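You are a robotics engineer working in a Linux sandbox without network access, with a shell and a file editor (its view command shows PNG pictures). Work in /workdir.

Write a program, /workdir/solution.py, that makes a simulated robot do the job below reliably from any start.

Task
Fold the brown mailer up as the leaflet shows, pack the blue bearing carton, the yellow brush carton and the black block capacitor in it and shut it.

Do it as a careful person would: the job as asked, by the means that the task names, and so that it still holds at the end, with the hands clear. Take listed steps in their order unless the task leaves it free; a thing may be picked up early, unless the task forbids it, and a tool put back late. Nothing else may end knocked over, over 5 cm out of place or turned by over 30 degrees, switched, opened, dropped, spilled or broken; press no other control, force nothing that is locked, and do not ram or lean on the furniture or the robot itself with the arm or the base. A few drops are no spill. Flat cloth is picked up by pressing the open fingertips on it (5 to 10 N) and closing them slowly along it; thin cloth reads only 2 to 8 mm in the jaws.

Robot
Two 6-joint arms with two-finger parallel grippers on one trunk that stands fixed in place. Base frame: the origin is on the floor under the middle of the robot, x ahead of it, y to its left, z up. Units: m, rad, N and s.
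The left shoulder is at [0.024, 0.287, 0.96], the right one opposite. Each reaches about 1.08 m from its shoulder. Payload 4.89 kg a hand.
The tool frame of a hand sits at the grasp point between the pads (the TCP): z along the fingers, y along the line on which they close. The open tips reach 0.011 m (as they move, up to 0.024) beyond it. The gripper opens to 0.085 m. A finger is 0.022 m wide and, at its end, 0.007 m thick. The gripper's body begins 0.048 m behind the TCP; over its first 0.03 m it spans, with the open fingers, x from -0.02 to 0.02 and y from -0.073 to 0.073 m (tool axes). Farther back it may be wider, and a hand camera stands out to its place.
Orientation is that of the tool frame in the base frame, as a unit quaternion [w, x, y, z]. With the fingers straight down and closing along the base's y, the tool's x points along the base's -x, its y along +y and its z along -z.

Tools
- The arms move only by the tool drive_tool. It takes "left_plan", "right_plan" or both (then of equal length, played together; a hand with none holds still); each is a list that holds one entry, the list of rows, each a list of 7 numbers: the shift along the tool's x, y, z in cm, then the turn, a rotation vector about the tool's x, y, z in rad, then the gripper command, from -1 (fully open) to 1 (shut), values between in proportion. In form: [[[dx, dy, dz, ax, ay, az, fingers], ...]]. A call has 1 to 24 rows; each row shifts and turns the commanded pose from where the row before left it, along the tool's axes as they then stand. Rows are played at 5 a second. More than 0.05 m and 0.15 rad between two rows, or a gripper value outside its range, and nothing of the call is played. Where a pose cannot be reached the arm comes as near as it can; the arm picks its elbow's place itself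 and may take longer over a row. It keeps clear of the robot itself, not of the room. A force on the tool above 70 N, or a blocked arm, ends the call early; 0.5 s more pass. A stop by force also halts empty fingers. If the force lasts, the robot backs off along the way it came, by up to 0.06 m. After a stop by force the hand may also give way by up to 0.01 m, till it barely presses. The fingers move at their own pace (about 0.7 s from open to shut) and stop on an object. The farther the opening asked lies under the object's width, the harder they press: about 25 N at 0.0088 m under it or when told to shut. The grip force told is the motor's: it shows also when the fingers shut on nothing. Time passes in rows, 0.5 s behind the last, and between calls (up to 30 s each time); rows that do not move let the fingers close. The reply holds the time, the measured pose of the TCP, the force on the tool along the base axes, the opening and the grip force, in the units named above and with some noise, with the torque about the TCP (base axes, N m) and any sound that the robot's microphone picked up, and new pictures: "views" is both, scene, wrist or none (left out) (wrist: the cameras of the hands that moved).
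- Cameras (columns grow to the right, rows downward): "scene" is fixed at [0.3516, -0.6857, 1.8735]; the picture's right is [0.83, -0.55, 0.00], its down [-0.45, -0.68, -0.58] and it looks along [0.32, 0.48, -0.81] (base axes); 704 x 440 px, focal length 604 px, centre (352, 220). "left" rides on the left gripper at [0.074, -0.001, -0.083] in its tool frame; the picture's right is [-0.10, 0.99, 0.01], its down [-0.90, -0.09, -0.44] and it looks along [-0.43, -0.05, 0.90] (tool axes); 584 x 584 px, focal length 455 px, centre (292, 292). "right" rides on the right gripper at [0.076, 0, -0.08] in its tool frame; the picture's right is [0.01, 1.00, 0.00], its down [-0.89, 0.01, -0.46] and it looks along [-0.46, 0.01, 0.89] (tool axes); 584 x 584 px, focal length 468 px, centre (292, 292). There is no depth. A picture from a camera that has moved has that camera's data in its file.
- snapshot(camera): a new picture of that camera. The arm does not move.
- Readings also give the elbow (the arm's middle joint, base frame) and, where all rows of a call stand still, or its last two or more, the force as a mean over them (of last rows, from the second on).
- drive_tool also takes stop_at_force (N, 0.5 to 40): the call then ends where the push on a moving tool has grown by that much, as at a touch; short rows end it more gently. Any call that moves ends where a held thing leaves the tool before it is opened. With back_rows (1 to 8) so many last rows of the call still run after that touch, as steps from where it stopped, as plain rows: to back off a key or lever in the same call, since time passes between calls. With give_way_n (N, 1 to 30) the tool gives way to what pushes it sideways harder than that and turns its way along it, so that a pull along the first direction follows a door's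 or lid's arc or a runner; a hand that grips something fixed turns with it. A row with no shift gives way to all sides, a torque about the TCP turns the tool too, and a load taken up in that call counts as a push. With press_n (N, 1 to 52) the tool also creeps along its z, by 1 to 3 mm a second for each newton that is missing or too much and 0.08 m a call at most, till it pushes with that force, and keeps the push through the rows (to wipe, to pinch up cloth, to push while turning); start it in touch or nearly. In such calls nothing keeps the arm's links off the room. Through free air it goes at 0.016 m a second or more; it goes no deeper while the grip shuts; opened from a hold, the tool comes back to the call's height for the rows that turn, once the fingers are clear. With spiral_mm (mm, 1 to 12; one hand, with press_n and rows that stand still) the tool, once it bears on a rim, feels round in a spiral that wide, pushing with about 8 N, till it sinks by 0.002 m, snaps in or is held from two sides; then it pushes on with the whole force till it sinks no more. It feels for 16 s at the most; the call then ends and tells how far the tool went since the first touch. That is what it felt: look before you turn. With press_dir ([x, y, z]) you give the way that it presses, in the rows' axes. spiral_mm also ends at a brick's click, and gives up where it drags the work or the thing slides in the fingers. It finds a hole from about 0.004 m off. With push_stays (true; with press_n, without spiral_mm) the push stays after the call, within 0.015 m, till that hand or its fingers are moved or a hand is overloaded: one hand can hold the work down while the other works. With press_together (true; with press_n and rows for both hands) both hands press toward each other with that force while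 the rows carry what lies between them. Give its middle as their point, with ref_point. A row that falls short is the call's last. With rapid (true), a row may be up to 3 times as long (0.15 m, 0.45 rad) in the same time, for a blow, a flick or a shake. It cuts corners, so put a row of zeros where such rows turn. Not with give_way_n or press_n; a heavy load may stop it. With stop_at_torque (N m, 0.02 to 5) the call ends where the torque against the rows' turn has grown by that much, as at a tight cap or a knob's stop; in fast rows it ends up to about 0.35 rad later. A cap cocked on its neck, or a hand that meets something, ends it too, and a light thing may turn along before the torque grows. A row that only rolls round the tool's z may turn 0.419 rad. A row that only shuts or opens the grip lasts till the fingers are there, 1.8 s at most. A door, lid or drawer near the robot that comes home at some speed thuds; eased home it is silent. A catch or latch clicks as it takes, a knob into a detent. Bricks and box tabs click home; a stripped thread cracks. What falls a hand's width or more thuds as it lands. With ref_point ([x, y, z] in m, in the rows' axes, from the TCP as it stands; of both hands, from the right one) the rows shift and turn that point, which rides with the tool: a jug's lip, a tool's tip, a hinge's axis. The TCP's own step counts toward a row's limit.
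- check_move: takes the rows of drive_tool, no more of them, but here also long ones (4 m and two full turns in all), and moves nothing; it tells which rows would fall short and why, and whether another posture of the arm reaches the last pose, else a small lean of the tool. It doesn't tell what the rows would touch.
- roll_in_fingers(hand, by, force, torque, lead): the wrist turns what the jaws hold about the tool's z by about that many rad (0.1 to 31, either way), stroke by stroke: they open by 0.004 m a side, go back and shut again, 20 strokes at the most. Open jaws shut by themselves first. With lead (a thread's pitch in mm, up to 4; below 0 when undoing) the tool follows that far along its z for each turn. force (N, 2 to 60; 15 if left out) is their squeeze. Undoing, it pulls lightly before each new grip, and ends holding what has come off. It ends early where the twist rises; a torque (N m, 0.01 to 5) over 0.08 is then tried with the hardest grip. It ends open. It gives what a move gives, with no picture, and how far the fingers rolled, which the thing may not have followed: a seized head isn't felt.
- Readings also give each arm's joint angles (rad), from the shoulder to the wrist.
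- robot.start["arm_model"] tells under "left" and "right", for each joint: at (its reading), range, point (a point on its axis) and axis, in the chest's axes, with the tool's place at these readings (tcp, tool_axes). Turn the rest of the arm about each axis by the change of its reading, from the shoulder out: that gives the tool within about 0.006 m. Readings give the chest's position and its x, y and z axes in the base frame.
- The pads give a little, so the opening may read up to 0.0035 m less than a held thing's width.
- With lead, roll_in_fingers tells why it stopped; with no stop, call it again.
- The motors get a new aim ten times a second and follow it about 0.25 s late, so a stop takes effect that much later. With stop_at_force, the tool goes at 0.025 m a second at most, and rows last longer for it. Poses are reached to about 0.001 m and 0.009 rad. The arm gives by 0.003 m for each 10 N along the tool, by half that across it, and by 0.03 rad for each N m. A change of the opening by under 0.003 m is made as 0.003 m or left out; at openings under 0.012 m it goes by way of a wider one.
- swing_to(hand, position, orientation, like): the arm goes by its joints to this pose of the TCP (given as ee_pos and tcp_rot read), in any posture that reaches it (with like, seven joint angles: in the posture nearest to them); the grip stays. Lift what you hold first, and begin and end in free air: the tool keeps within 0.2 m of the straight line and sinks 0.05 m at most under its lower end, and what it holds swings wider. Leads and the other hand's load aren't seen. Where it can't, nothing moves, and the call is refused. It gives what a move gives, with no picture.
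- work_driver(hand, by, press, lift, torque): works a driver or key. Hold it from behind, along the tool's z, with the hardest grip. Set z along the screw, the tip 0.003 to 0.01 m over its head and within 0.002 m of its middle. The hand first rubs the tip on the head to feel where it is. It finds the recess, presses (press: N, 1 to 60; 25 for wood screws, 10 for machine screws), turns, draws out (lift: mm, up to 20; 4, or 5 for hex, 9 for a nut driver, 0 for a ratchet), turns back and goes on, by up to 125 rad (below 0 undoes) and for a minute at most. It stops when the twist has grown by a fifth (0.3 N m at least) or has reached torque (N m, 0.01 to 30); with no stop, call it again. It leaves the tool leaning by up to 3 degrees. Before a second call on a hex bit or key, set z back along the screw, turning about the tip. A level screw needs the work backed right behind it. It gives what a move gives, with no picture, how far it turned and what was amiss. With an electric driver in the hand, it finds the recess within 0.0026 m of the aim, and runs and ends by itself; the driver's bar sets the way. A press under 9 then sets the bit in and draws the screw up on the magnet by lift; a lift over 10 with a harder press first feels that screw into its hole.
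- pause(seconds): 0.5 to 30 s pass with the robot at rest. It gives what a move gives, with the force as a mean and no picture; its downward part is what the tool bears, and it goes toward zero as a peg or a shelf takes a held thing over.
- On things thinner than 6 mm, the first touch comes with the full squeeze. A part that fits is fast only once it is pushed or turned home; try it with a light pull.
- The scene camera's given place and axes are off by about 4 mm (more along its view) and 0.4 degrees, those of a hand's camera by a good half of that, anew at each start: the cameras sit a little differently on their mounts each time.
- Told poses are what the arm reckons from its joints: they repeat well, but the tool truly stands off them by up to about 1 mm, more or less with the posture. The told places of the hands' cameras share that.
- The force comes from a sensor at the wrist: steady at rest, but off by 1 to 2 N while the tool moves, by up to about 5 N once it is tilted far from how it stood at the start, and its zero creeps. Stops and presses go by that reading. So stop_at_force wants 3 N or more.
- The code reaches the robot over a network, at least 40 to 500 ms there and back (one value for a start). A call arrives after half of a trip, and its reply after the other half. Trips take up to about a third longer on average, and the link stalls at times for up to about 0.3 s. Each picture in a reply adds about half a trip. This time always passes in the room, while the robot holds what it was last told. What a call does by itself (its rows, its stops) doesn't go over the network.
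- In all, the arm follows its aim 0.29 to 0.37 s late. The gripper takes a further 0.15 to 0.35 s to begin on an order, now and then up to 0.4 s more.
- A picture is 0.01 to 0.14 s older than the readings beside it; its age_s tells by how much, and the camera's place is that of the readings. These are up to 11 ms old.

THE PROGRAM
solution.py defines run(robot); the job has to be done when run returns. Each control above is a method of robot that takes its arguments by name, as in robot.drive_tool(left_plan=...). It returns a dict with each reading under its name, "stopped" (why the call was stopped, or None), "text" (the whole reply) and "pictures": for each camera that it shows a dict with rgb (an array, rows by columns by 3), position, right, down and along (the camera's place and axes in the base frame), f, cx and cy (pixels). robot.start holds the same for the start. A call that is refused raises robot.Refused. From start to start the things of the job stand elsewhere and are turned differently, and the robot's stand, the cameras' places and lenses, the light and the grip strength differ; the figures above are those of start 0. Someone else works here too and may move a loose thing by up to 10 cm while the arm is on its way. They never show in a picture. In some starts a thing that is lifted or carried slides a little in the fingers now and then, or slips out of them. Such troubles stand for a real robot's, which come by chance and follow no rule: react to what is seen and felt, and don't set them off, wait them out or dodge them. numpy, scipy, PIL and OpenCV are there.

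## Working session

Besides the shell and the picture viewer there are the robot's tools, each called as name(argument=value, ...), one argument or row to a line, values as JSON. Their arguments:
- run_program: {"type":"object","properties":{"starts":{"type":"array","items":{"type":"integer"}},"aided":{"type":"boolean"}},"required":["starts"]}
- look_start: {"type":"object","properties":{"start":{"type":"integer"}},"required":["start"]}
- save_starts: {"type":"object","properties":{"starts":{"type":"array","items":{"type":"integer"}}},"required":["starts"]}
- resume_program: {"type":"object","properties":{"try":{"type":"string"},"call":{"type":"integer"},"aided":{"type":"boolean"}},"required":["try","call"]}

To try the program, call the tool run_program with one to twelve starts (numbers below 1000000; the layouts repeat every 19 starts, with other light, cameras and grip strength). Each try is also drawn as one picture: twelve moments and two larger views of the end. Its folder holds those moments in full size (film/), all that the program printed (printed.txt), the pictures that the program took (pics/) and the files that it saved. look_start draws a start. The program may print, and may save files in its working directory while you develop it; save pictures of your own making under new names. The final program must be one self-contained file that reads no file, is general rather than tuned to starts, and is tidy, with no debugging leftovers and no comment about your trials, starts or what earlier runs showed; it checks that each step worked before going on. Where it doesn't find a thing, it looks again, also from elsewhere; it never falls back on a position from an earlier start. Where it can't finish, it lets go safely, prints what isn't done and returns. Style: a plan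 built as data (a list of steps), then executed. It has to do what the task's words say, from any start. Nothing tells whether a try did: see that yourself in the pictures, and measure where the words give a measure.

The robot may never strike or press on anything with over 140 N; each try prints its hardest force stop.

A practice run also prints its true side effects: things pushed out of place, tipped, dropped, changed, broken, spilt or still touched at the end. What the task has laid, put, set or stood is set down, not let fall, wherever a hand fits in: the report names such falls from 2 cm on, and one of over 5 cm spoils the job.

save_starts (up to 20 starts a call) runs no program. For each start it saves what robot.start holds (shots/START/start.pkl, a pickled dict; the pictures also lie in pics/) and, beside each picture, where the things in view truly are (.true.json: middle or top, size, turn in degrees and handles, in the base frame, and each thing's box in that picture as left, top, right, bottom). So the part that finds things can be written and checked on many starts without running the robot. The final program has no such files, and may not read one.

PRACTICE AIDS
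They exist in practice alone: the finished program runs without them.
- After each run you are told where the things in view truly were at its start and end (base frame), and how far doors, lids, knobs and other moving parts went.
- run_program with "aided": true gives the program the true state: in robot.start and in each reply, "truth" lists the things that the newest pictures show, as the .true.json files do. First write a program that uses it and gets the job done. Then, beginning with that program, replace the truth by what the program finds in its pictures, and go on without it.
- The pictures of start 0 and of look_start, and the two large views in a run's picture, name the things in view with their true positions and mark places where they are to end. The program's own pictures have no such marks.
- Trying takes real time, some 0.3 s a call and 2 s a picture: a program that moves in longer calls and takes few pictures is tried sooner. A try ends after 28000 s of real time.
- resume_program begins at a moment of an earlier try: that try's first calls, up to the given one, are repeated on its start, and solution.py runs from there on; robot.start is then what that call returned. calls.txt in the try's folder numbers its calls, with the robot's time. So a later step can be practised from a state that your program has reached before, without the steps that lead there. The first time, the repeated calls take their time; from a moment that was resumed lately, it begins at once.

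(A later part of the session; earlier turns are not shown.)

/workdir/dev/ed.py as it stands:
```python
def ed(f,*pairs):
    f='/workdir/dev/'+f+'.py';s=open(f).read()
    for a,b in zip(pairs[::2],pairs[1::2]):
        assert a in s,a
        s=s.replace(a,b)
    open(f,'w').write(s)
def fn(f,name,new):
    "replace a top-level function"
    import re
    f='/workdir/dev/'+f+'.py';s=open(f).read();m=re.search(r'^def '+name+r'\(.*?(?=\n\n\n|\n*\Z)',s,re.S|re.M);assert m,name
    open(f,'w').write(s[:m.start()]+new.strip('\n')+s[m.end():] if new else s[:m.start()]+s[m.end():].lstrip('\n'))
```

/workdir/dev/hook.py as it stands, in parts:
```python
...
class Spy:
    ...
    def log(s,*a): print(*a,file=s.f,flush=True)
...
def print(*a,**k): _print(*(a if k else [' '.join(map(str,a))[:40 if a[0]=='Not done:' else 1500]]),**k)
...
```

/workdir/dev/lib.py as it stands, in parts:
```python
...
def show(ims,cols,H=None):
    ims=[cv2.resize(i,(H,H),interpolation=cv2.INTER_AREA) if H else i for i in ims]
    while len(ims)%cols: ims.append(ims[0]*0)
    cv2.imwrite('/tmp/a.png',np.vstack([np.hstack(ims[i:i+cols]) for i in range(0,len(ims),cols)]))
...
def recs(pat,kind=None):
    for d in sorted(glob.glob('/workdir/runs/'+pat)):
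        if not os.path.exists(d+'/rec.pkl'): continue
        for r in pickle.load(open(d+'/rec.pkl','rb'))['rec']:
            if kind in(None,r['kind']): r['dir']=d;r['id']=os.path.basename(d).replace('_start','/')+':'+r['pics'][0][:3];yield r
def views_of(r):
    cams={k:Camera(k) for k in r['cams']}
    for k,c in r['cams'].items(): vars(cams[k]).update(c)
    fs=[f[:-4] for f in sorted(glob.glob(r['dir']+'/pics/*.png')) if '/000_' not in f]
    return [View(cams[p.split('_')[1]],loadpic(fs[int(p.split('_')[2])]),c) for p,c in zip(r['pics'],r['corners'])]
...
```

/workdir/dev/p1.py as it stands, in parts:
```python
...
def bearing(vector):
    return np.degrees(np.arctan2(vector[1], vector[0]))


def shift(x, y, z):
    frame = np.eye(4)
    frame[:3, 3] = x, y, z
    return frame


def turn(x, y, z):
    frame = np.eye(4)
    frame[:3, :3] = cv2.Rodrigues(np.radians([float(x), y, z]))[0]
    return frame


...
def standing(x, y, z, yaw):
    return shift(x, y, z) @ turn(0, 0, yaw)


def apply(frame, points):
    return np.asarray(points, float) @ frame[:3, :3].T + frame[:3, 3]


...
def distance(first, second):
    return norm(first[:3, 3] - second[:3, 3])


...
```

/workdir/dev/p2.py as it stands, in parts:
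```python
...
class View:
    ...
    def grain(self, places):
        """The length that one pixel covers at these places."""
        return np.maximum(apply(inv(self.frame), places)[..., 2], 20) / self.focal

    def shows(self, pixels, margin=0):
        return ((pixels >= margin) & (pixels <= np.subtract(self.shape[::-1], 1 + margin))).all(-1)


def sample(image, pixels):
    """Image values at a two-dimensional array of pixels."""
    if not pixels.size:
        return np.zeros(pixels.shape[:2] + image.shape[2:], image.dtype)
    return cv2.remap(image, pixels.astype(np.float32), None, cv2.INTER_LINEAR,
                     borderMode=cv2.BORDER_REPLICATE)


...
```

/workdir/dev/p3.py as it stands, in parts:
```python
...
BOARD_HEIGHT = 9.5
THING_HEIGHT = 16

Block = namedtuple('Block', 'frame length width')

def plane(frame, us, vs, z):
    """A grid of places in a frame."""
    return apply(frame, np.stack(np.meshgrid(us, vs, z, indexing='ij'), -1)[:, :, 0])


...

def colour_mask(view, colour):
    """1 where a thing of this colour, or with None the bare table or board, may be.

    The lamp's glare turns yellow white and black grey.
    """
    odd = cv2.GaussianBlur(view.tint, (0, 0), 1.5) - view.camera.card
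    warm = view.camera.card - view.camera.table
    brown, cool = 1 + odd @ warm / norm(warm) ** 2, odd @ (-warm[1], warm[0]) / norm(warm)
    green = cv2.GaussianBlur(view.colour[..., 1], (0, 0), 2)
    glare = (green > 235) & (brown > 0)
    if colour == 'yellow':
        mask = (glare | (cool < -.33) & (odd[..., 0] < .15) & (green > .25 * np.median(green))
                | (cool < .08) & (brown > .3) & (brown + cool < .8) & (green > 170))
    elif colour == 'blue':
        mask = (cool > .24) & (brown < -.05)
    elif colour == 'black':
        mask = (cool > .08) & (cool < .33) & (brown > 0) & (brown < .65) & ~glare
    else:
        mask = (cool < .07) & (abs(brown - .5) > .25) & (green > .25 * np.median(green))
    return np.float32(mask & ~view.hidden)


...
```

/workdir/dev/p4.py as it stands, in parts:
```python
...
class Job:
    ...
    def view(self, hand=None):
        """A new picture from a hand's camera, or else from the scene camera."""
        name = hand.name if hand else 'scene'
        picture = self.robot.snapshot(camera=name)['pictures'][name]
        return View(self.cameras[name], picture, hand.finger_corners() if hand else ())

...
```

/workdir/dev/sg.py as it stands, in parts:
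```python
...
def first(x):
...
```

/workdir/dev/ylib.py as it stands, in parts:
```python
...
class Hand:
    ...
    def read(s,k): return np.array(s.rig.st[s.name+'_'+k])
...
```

View /tmp/a.png

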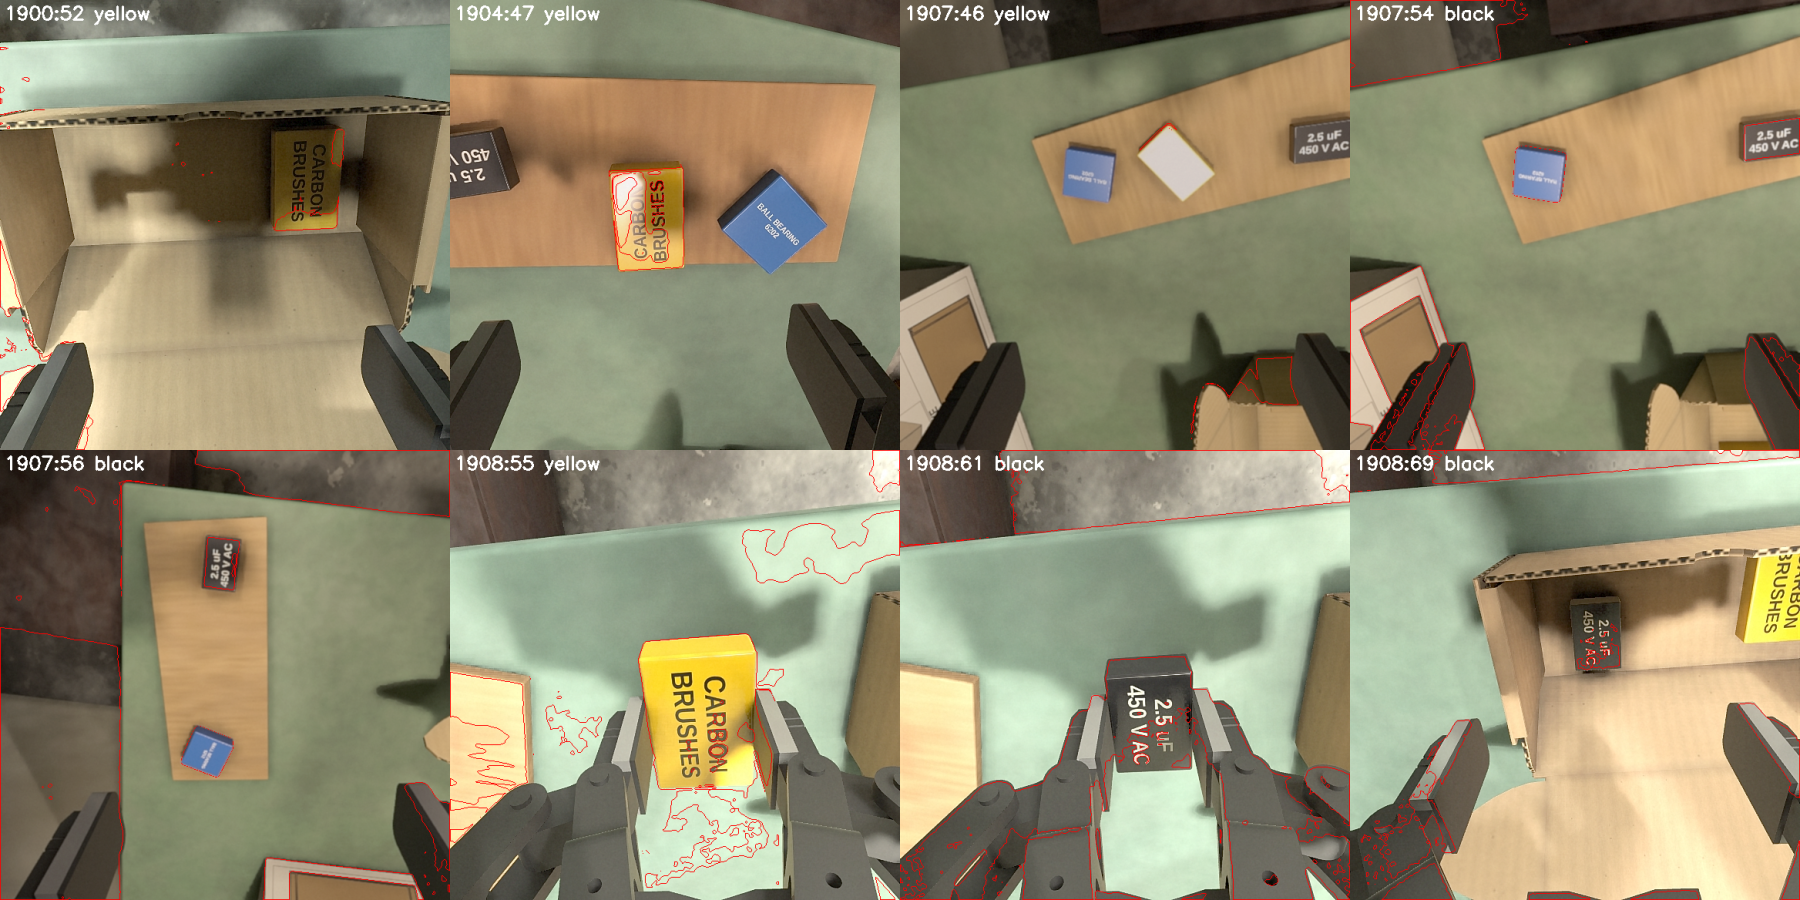

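```bash
cd /workdir && cp -r dev /tmp/dev_bak1 && python3 - <<'E'
exec(open('dev/ed.py').read())
s=open('dev/p3.py').read();s=s[:s.index('def colour_mask')]
s+='''def shades(view, places):
    """Logarithmic colours at a grid of places, in which a step is the same in light and in shadow."""
    pixels = view.pixels(places)
    seen = view.shows(pixels) & (sample(np.uint8(view.hidden), pixels) == 0)
    return np.where(seen[..., None], np.log(sample(view.colour, pixels) + 10), np.nan)


def likely_blocks(view, floor, us, vs):
    """Frames on this part of a floor that have straight edges on four sides, the clearest first."""
    middle = floor @ shift(np.mean(us), np.mean(vs), 0)
    radius = np.hypot(np.ptp(us), np.ptp(vs)) / 2 + 35
    line = np.arange(-radius, radius, 2)
    to_one_side = np.uint8(np.arange(-34, 35, 2) > 12)[:, None]
    found = []
    for yaw in range(0, 90, 6):
        frame = middle @ turn(0, 0, yaw)
        plan = shades(view, plane(frame, line, line, THING_HEIGHT))
        sides = []
        for quarter in range(4):
            steps = np.nan_to_num(norm(np.gradient(np.rot90(plan, quarter), axis=0), axis=-1))
            sides.append(np.rot90(cv2.dilate(cv2.erode(steps, np.ones((1, 10))), to_one_side), -quarter))
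        score = cv2.GaussianBlur(np.prod(np.maximum(sides, 0), 0) ** .25, (0, 0), 2)
        for i, j in np.argwhere((score == cv2.dilate(score, np.ones((15, 15)))) & (score > .06)):
            spot = frame @ shift(line[i], line[j], 0)
            u, v, _ = apply(inv(floor), spot[:3, 3])
            if us[0] < u < us[1] and vs[0] < v < vs[1]:
                found.append((score[i, j], spot))
    spots = []
    for _, spot in sorted(found, key=lambda entry: -entry[0]):
        spots += [spot] if all(distance(spot, better) > 20 for better in spots) else []
    return spots[:15]


def side_profile(view, facing, reaches, span):
    """How clearly a block's straight side shows at each of these distances ahead of a frame."""
    outermost = 0 if apply(inv(facing), view.frame[:3, 3])[0] > reaches.mean() else THING_HEIGHT
    vs = np.linspace(-.35, .35, 15) * span
    profile = 0
    for z, weight in ((THING_HEIGHT, .3), (outermost, .7)):
        inside, outside = (shades(view, plane(facing, reaches + step, vs, z)) for step in (-1, 1))
        profile += weight * np.sort(np.nan_to_num(norm(outside - inside, axis=-1)))[:, 2]
    return profile


def fit_sides(view, block, play):
    """Look for a block's four sides near where they are given; returns it and how clear its edges are."""
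    sides, clarity = [], 1
    for yaw, size, span in ((0, block.length, block.width), (90, block.width, block.length)):
        reaches = size / 2 + np.arange(-play, play + .1, .5)
        pairs = np.outer(*(side_profile(view, block.frame @ turn(0, 0, yaw + flip), reaches, span) for flip in (0, 180)))
        sizes = np.add.outer(reaches, reaches)
        pairs *= (sizes >= THING_SIZES[0]) & (sizes <= THING_SIZES[1])
        sides += [reaches[i] for i in np.unravel_index(pairs.argmax(), pairs.shape)]
        clarity *= pairs.max() ** .25
    ahead, behind, left, right = sides
    frame = block.frame @ shift((ahead - behind) / 2, (left - right) / 2, 0)
    return Block(frame, ahead + behind, left + right), clarity


def fit_block(view, spot):
    block = Block(spot, 38, 38)
    for yaws, play in ((np.arange(-6, 7, 2), 18), (np.arange(-4, 5), 6), (np.arange(-2, 3), 3)):
        fits = [fit_sides(view, block._replace(frame=block.frame @ turn(0, 0, yaw)), play) for yaw in yaws]
        block, clarity = max(fits, key=lambda fit: fit[1])
    if block.length < block.width:
        block = Block(block.frame @ turn(0, 0, 90), block.width, block.length)
    return block, clarity


def hues(view, places):
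    """At these places: brown, from table (0) to card (1); cool, from yellow (below 0) to blue; and lightness."""
    red, green, blue = shades(view, places[None])[0].T
    warm = view.camera.card - view.camera.table
    odd = np.transpose([red - green, blue - green]) - view.camera.table
    hue = np.array([odd @ warm / norm(warm) ** 2, odd @ (-warm[1], warm[0]) / norm(warm), green])
    return hue[:, np.isfinite(green)]


def appearance(view, block):
    """A block's colour and whether it stands on 'table' or on 'wood' (as card counts, too); None if unclear."""
    rim = np.pad(np.zeros((7, 7), bool), 1, constant_values=True)
    top = plane(block.frame, *(np.linspace(-.42, .42, 9) * size for size in block[1:]), THING_HEIGHT)
    around = plane(block.frame, *(np.linspace(-.5, .5, 9) * (size + 30) for size in block[1:]), 7)
    brown, cool, light = np.median(hues(view, top[rim]), 1)
    ground = hues(view, around[rim])
    table, wood = (((ground[1] < .12) & kind).sum() for kind in (abs(ground[0]) < .27, ground[0] > .7))
    light -= np.median(ground[2])
    if table + wood < .6 * ground.shape[1]:
        return None, None
    colour = 'blue' if brown < -.25 else 'yellow' if cool < -.25 else 'black' if light < -.2 else None
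    return colour, 'table' if table > 2 * wood else 'wood'
'''
open('dev/p3.py','w').write(s.replace("THING_HEIGHT = 16\n","THING_HEIGHT = 16\nTHING_SIZES = 27, 67    # the least width and the greatest length\n"))
E
cat > dev/t_thing.py <<'E'
exec(open('/workdir/dev/lib.py').read())
import time
def err(a,b):
    D=inv(b.frame)@a.frame;return np.array([*D[:3,3],(bearing(D[:2,0])+45)%90-45,a.length-b.length,a.width-b.width])
def true_block(t):
    sz=np.array(t['size'])*1000;return Block(standing(*np.array(t['centre'])*1000-(0,0,sz[2]/2),t['yaw']+90*(sz[0]<sz[1])),sz[:2].max(),sz[:2].min())
def truths(r): return {n.split()[0]:true_block(t) for n,t in r['truth'].items() if n.split()[0] in('yellow','black','blue') and 'size' in t}
def corners(b,z=16,m=0): return apply(b.frame,[(x*(b.length/2+m),y*(b.width/2+m),z) for x,y in((1,1),(1,-1),(-1,-1),(-1,1))])
def feats(view,block):
    rim = np.pad(np.zeros((7, 7), bool), 1, constant_values=True)
    top = plane(block.frame, *(np.linspace(-.42, .42, 9) * size for size in block[1:]), THING_HEIGHT)
    around = plane(block.frame, *(np.linspace(-.5, .5, 9) * (size + 30) for size in block[1:]), 7)
    h=np.median(hues(view, top[rim]), 1);h[2]-=np.median(hues(view,around[rim])[2]);d=view.frame[:3,3]-block.frame[:3,3];return np.r_[h,np.degrees(np.arccos(d[2]/norm(d)))]
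E
cat > /tmp/t9.py <<'E'
exec(open('/workdir/dev/t_thing.py').read())
E=[];F={c:[] for c in('yellow','black','blue')};t0=time.time();n=0
for r in recs('0[45]*','thing'):
    v=views_of(r)[0]
    if v.camera.name=='scene': continue
    n+=1;T=truths(r);B=[fit_block(v,s) for s in likely_blocks(v,r['table']@shift(0,0,9.5),(0,440),(-220,200))]
    for c,t in T.items():
        if t.frame[2,3]-r['table'][2,3]<6 or not np.isfinite(shades(v,corners(t,8,5)[None])).all(): continue
        g=[b for b in B if distance(b[0].frame,t.frame)<20]
        if not g: print('MISS',r['id'],c);continue
        b,cl=max(g,key=lambda x:x[1]);e=err(b,t);E.append(e);F[c].append([*feats(v,b),cl]);a=appearance(v,b)
        if abs(e).max()>4 or a!=(c,'wood'): print(r['id'],c,e if abs(e).max()>4 else '',a,feats(v,b),round(cl,2))
    for b,cl in B:
        if cl>.15 and all(distance(b.frame,t.frame)>20 for t in T.values()): print('   false',r['id'],apply(inv(r['table']),b.frame[:3,3])[:2].round(),b.length,b.width,f'{cl:.2f}',appearance(v,b))
print(len(E),np.mean(E,0),np.std(E,0),(time.time()-t0)/n)
for c in F: print(c,np.percentile(F[c],(0,10,50,90,100),0).T)
E
python3 /tmp/t9.py 2>&1 | cut -c1-150 | tail -90
```

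```text
050/1907:179 yellow  (None, 'wood') [ 0.04  0.34  0.49 13.23] 0.89
   false 050/1907:179 [ 293. -174.] 38.0 31.0 0.29 (None, None)
   false 050/1907:179 [ 173. -134.] 40.5 28.0 0.20 (None, 'wood')
   false 050/1907:179 [ 205. -132.] 45.5 34.0 0.17 (None, 'wood')
   false 050/1907:179 [275. -77.] 56.5 42.5 0.17 (None, 'wood')
   false 050/1907:179 [ 251. -168.] 43.0 27.0 0.22 (None, None)
   false 050/1907:179 [135. 194.] 55.5 31.0 0.21 ('black', 'wood')
   false 050/1907:179 [ 114. -138.] 47.0 31.5 0.16 ('black', 'wood')
050/1907:182 blue [ 2.2  -1.07 -0.05  0.   -1.   -9.5 ] ('blue', 'wood') [-1.91  0.66 -0.2  33.47] 0.56
   false 050/1907:182 [  56. -100.] 51.5 50.0 0.21 (None, 'table')
   false 050/1907:182 [  19. -124.] 46.0 30.0 0.16 (None, None)
050/1907:184 blue [-19.7    1.21  -0.05  -3.    -1.5  -17.  ] ('blue', 'wood') [-1.62  0.66 -0.67 32.74] 0.2
050/1907:184 yellow [ 0.64 -0.03 -0.55  0.   -5.5  -0.5 ] ('yellow', 'wood') [ 1.48 -0.68  0.49 23.25] 0.79
   false 050/1907:184 [ 204. -160.] 47.5 28.0 0.24 (None, None)
   false 050/1907:184 [224. -70.] 57.5 45.0 0.16 ('black', 'wood')
   false 050/1907:184 [ 195. -103.] 61.0 27.0 0.16 (None, 'wood')
   false 050/1907:184 [  97. -149.] 32.0 31.5 0.15 (None, None)
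   false 050/1907:208 [ 294. -176.] 43.0 32.5 0.24 (None, None)
   false 050/1907:208 [ 208. -132.] 45.5 40.5 0.17 (None, 'wood')
   false 050/1907:208 [ 252. -172.] 43.0 33.0 0.24 (None, None)
   false 050/1907:208 [137. 194.] 55.0 34.5 0.21 ('black', 'wood')
   false 050/1907:208 [275. -77.] 57.0 42.5 0.15 (None, 'wood')
   false 050/1907:208 [ 181. -134.] 41.5 30.0 0.17 (None, 'wood')
   false 050/1907:208 [ 105. -139.] 31.0 30.0 0.18 ('black', 'wood')
050/1907:211 blue [ 2.2  -0.58 -0.05  0.   -1.   -9.5 ] ('blue', 'wood') [-1.89  0.66 -0.21 33.28] 0.55
   false 050/1907:211 [  56. -100.] 51.0 49.5 0.21 (None, 'table')
   false 050/1907:211 [ 199. -169.] 34.5 34.0 0.15 (None, None)
   false 050/1907:211 [  19. -124.] 45.5 29.0 0.16 (None, None)
   false 050/1907:214 [ 47. 180.] 32.0 27.0 0.31 ('black', 'wood')
   false 050/1907:214 [164. 160.] 56.0 27.0 0.25 ('black', 'wood')
   false 050/1907:214 [146. 181.] 42.5 27.5 0.15 ('black', 'wood')
   false 050/1907:214 [ 95. 180.] 56.5 27.0 0.15 ('black', 'wood')
   false 050/1907:217 [ 37. 189.] 29.0 27.5 0.28 ('black', 'wood')
   false 050/1907:217 [ 82. 193.] 51.5 40.5 0.25 (None, 'wood')
050/1908:186 yellow  (None, 'wood') [ 0.61 -0.14  0.61  7.44] 0.93
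   false 050/1908:186 [ 265. -137.] 51.5 49.0 0.27 (None, 'wood')
   false 050/1908:186 [ 140. -104.] 65.0 45.0 0.23 (None, 'wood')
   false 050/1908:186 [ 165. -113.] 41.0 27.5 0.19 (None, 'wood')
   false 050/1908:186 [135. 195.] 53.5 31.0 0.26 ('black', 'wood')
050/1908:188 yellow [-15.7   -0.07  -1.05  -0.5  -22.5   -9.5 ] ('yellow', 'wood') [ 1.72 -0.57  0.33 16.44] 0.79
   false 050/1908:188 [ 126. -101.] 44.5 38.0 0.23 (None, 'wood')
   false 050/1908:188 [ 265. -140.] 46.0 38.5 0.23 (None, 'wood')
   false 050/1908:188 [ 202. -136.] 61.0 27.0 0.15 ('black', 'wood')
   false 050/1908:188 [ 206. -168.] 33.5 31.5 0.22 (None, 'wood')
   false 050/1908:212 [ 265. -137.] 51.5 50.0 0.26 (None, 'wood')
   false 050/1908:212 [135. 195.] 52.5 31.5 0.22 ('black', 'wood')
   false 050/1908:214 [ 267. -133.] 50.0 40.5 0.43 (None, 'table')
   false 050/1908:214 [ 257. -200.] 42.0 33.5 0.23 (None, None)
   false 050/1908:230 [138. 182.] 50.0 29.0 0.25 ('black', 'wood')
   false 050/1908:230 [ 130. -100.] 45.0 41.5 0.17 (None, 'wood')
   false 050/1908:230 [ 262. -147.] 51.5 27.5 0.20 (None, 'wood')
   false 050/1908:233 [171. 165.] 39.5 37.0 0.18 ('black', 'wood')
   false 050/1908:233 [ 85. -19.] 53.5 31.5 0.16 (None, 'wood')
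   false 050/1908:236 [ 52. 162.] 34.5 27.0 0.20 ('black', 'wood')
   false 050/1908:236 [ 52. 205.] 47.0 35.5 0.16 (None, 'wood')
   false 050/1908:239 [ 82. -19.] 47.5 38.0 0.15 (None, 'table')
   false 050/1908:241 [ 71. 203.] 36.0 28.0 0.19 ('black', 'wood')
   false 050/1908:241 [ 27. 185.] 47.0 41.5 0.22 (None, 'wood')
   false 050/1908:243 [139. 182.] 50.5 31.0 0.26 ('black', 'wood')
   false 050/1908:243 [131. -99.] 46.5 42.0 0.16 (None, 'wood')
   false 050/1908:243 [ 262. -148.] 51.5 27.0 0.19 (None, 'wood')
   false 050/1908:246 [ 85. -21.] 53.5 35.5 0.15 (None, 'table')
   false 050/1908:249 [ 61. 163.] 52.5 27.0 0.21 ('black', 'wood')
   false 050/1908:249 [ 53. 198.] 36.0 32.0 0.20 ('black', 'wood')
   false 050/1908:251 [ 26. 180.] 54.0 45.0 0.20 (None, 'wood')
   false 050/1908:251 [ 67. 150.] 39.5 37.5 0.17 ('black', 'wood')
   false 050/1908:251 [ 27. 167.] 45.5 28.5 0.19 (None, 'wood')
   false 050/1908:253 [139. 182.] 50.5 30.5 0.24 ('black', 'wood')
   false 050/1908:253 [ 130. -100.] 44.0 41.0 0.18 (None, 'wood')
   false 050/1908:253 [ 262. -146.] 51.0 29.5 0.19 (None, 'wood')
   false 050/1908:259 [ 65. 163.] 61.0 27.0 0.22 ('black', 'wood')
   false 050/1908:259 [ 50. 205.] 46.5 38.0 0.19 (None, 'wood')
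   false 050/1908:262 [178. 141.] 42.0 38.0 0.16 (None, 'wood')
   false 050/1908:262 [ 39. 181.] 48.0 27.0 0.19 ('black', 'wood')
151 [-0.21 -0.15  0.37 -0.16 -1.4  -1.63] [2.56 1.02 0.82 0.69 2.42 2.43] 0.9759802891283619
yellow [[ 0.04  0.32  0.95  1.72  2.99]
 [-1.31 -0.94 -0.36  0.1   0.34]
 [ 0.2   0.34  0.49  0.59  0.61]
 [ 7.44 11.28 17.83 22.81 23.61]
 [ 0.57  0.66  0.79  0.92  0.99]]
black [[ 0.16  0.17  0.37  0.48  1.17]
 [ 0.08  0.18  0.21  0.25  0.31]
 [-1.05 -0.94 -0.78 -0.46 -0.18]
 [ 6.22 16.57 25.42 39.26 45.5 ]
 [ 0.33  0.49  0.75  0.87  1.17]]
blue [[-2.21 -1.86 -1.09 -0.47 -0.15]
 [ 0.29  0.35  0.48  0.61  0.66]
 [-0.67 -0.17 -0.02  0.17  0.37]
 [ 3.87 10.9  15.55 28.35 33.47]
 [ 0.2   0.6   0.78  0.85  0.97]]
```

```bash
cd /workdir && python3 - <<'E'
exec(open('dev/ed.py').read())
fn('p3','hues','')
ed('p3','def likely_blocks','''def hues(view, places):
    """Brown, from table (0) to card (1); cool, from yellow (below 0) to blue; and lightness."""
    shade = shades(view, places)
    odd, warm = shade[..., ::2] - shade[..., 1:2] - view.camera.table, view.camera.card - view.camera.table
    return odd @ warm / norm(warm) ** 2, odd @ (-warm[1], warm[0]) / norm(warm), shade[..., 1]


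def ground(view, places):
    """Where the bare table shows, and where wood or card."""
    brown, cool, _ = hues(view, places)
    return (abs(brown) < .3) & (abs(cool) < .12), (brown > .7) & (abs(cool + .1) < .22)


def likely_blocks''')
fn('p3','side_profile','''
def side_profile(view, facing, reaches, span):
    """How clearly a block's straight side shows at each of these distances ahead of a frame."""
    outermost = 0 if apply(inv(facing), view.frame[:3, 3])[0] > reaches.mean() else THING_HEIGHT
    vs = np.linspace(-.35, .35, 15) * span
    profile = 0
    for z in (THING_HEIGHT, outermost):
        inside, outside = (shades(view, plane(facing, reaches + step, vs, z)) for step in (-1, 1))
        profile += np.sort(np.nan_to_num(norm(outside - inside, axis=-1)))[:, 2] ** .5 / 2
    bare_inside, bare_outside = (np.any(ground(view, plane(facing, reaches + step, vs, z)), 0).mean(1)
                                 for step, z in ((-2.5, THING_HEIGHT), (2.5, outermost)))
    return profile ** 2 * (.2 + .8 * bare_outside) * (1 - .5 * bare_inside)
''')
fn('p3','appearance','''
def appearance(view, block):
    """A block's colour, or None if glare hides it, and the shares of table and of wood around it."""
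    rim = np.pad(np.zeros((7, 7), bool), 1, constant_values=True)
    top, around = (plane(block.frame, *(np.linspace(-.5, .5, 9) * (size + more) for size in block[1:]), z)[rim][None]
                   for more, z in ((-6, THING_HEIGHT), (30, THING_HEIGHT / 2)))
    brown, cool, light = np.nanmedian(hues(view, top), (1, 2))
    dark = light < np.nanmedian(hues(view, around)[2]) - .2
    colour = 'blue' if brown < -.25 else 'yellow' if cool < -.3 else 'black' if dark and cool > 0 else None
    return colour, *np.mean(ground(view, around), (1, 2))
''')
E
cat > /tmp/t9.py <<'E'
exec(open('/workdir/dev/t_thing.py').read())
E=[];F={c:[] for c in('yellow','black','blue')};t0=time.time();n=0;FA=[];ims=[]
def crop(v,b,t):
    im=bgr(v);cv2.polylines(im,[np.int32(v.pixels(corners(b)))],True,(0,0,255),1);c=v.pixels(b.frame[:3,3]);k=int(60/v.grain(b.frame[:3,3]));im=cv2.resize(cv2.getRectSubPix(im,(2*k,2*k),c),(250,250));cv2.putText(im,t,(2,14),0,.5,(255,255,255),1);ims.append(im)
for r in recs('0[45]*','thing'):
    v=views_of(r)[0]
    if v.camera.name=='scene' or r['id'][4:]>'1900:212' and r['id'][4:8]=='1900' or r['id'][4:]>'1908:242': continue
    n+=1;T=truths(r);B=[fit_block(v,s) for s in likely_blocks(v,r['table']@shift(0,0,9.5),(0,440),(-220,140))]
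    for c,t in T.items():
        if t.frame[2,3]-r['table'][2,3]<6 or not np.isfinite(shades(v,corners(t,8,5)[None])).all(): continue
        g=[b for b in B if distance(b[0].frame,t.frame)<20]
        if not g: print('MISS',r['id'],c);crop(v,t,'miss');continue
        b,cl=max(g,key=lambda x:x[1]);e=err(b,t);E.append(e);F[c].append([*feats(v,b),cl]);a=appearance(v,b)
        if abs(e).max()>4 or a[0] not in(c,None) or cl<.3: print(r['id'],c,e if abs(e).max()>4 else '',a[0],f'{cl:.2f}');crop(v,b,r['id'])
    for b,cl in B:
        if cl>.1 and all(distance(b.frame,t.frame)>20 for t in T.values()): FA.append((round(float(cl),2),str(appearance(v,b)[0]),r['id']))
print(len(E),np.mean(E,0),np.std(E,0),(time.time()-t0)/n,sorted(FA)[::-1][:6])
for c in F: print(c,np.percentile(F[c],(0,10,50,90,100),0).T[-1])
show(ims[:18],6)
E
python3 /tmp/t9.py 2>&1 | cut -c1-350 | tail -30
```

```text
Traceback (most recent call last):
  File "/tmp/t9.py", line 13, in <module>
    b,cl=max(g,key=lambda x:x[1]);e=err(b,t);E.append(e);F[c].append([*feats(v,b),cl]);a=appearance(v,b)
                                                                       ~~~~~^^^^^
  File "<string>", line 13, in feats
  File "<string>", line 452, in hues
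  File "<string>", line 446, in shades
  File "<string>", line 219, in sample
cv2.error: OpenCV(4.12.0) /io/opencv/modules/imgproc/src/imgwarp.cpp:1821: error: (-215:Assertion failed) ((map1.type() == CV_32FC2 || map1.type() == CV_16SC2) && map2.empty()) || (map1.type() == CV_32FC1 && map2.type() == CV_32FC1) in function 'remap'
```

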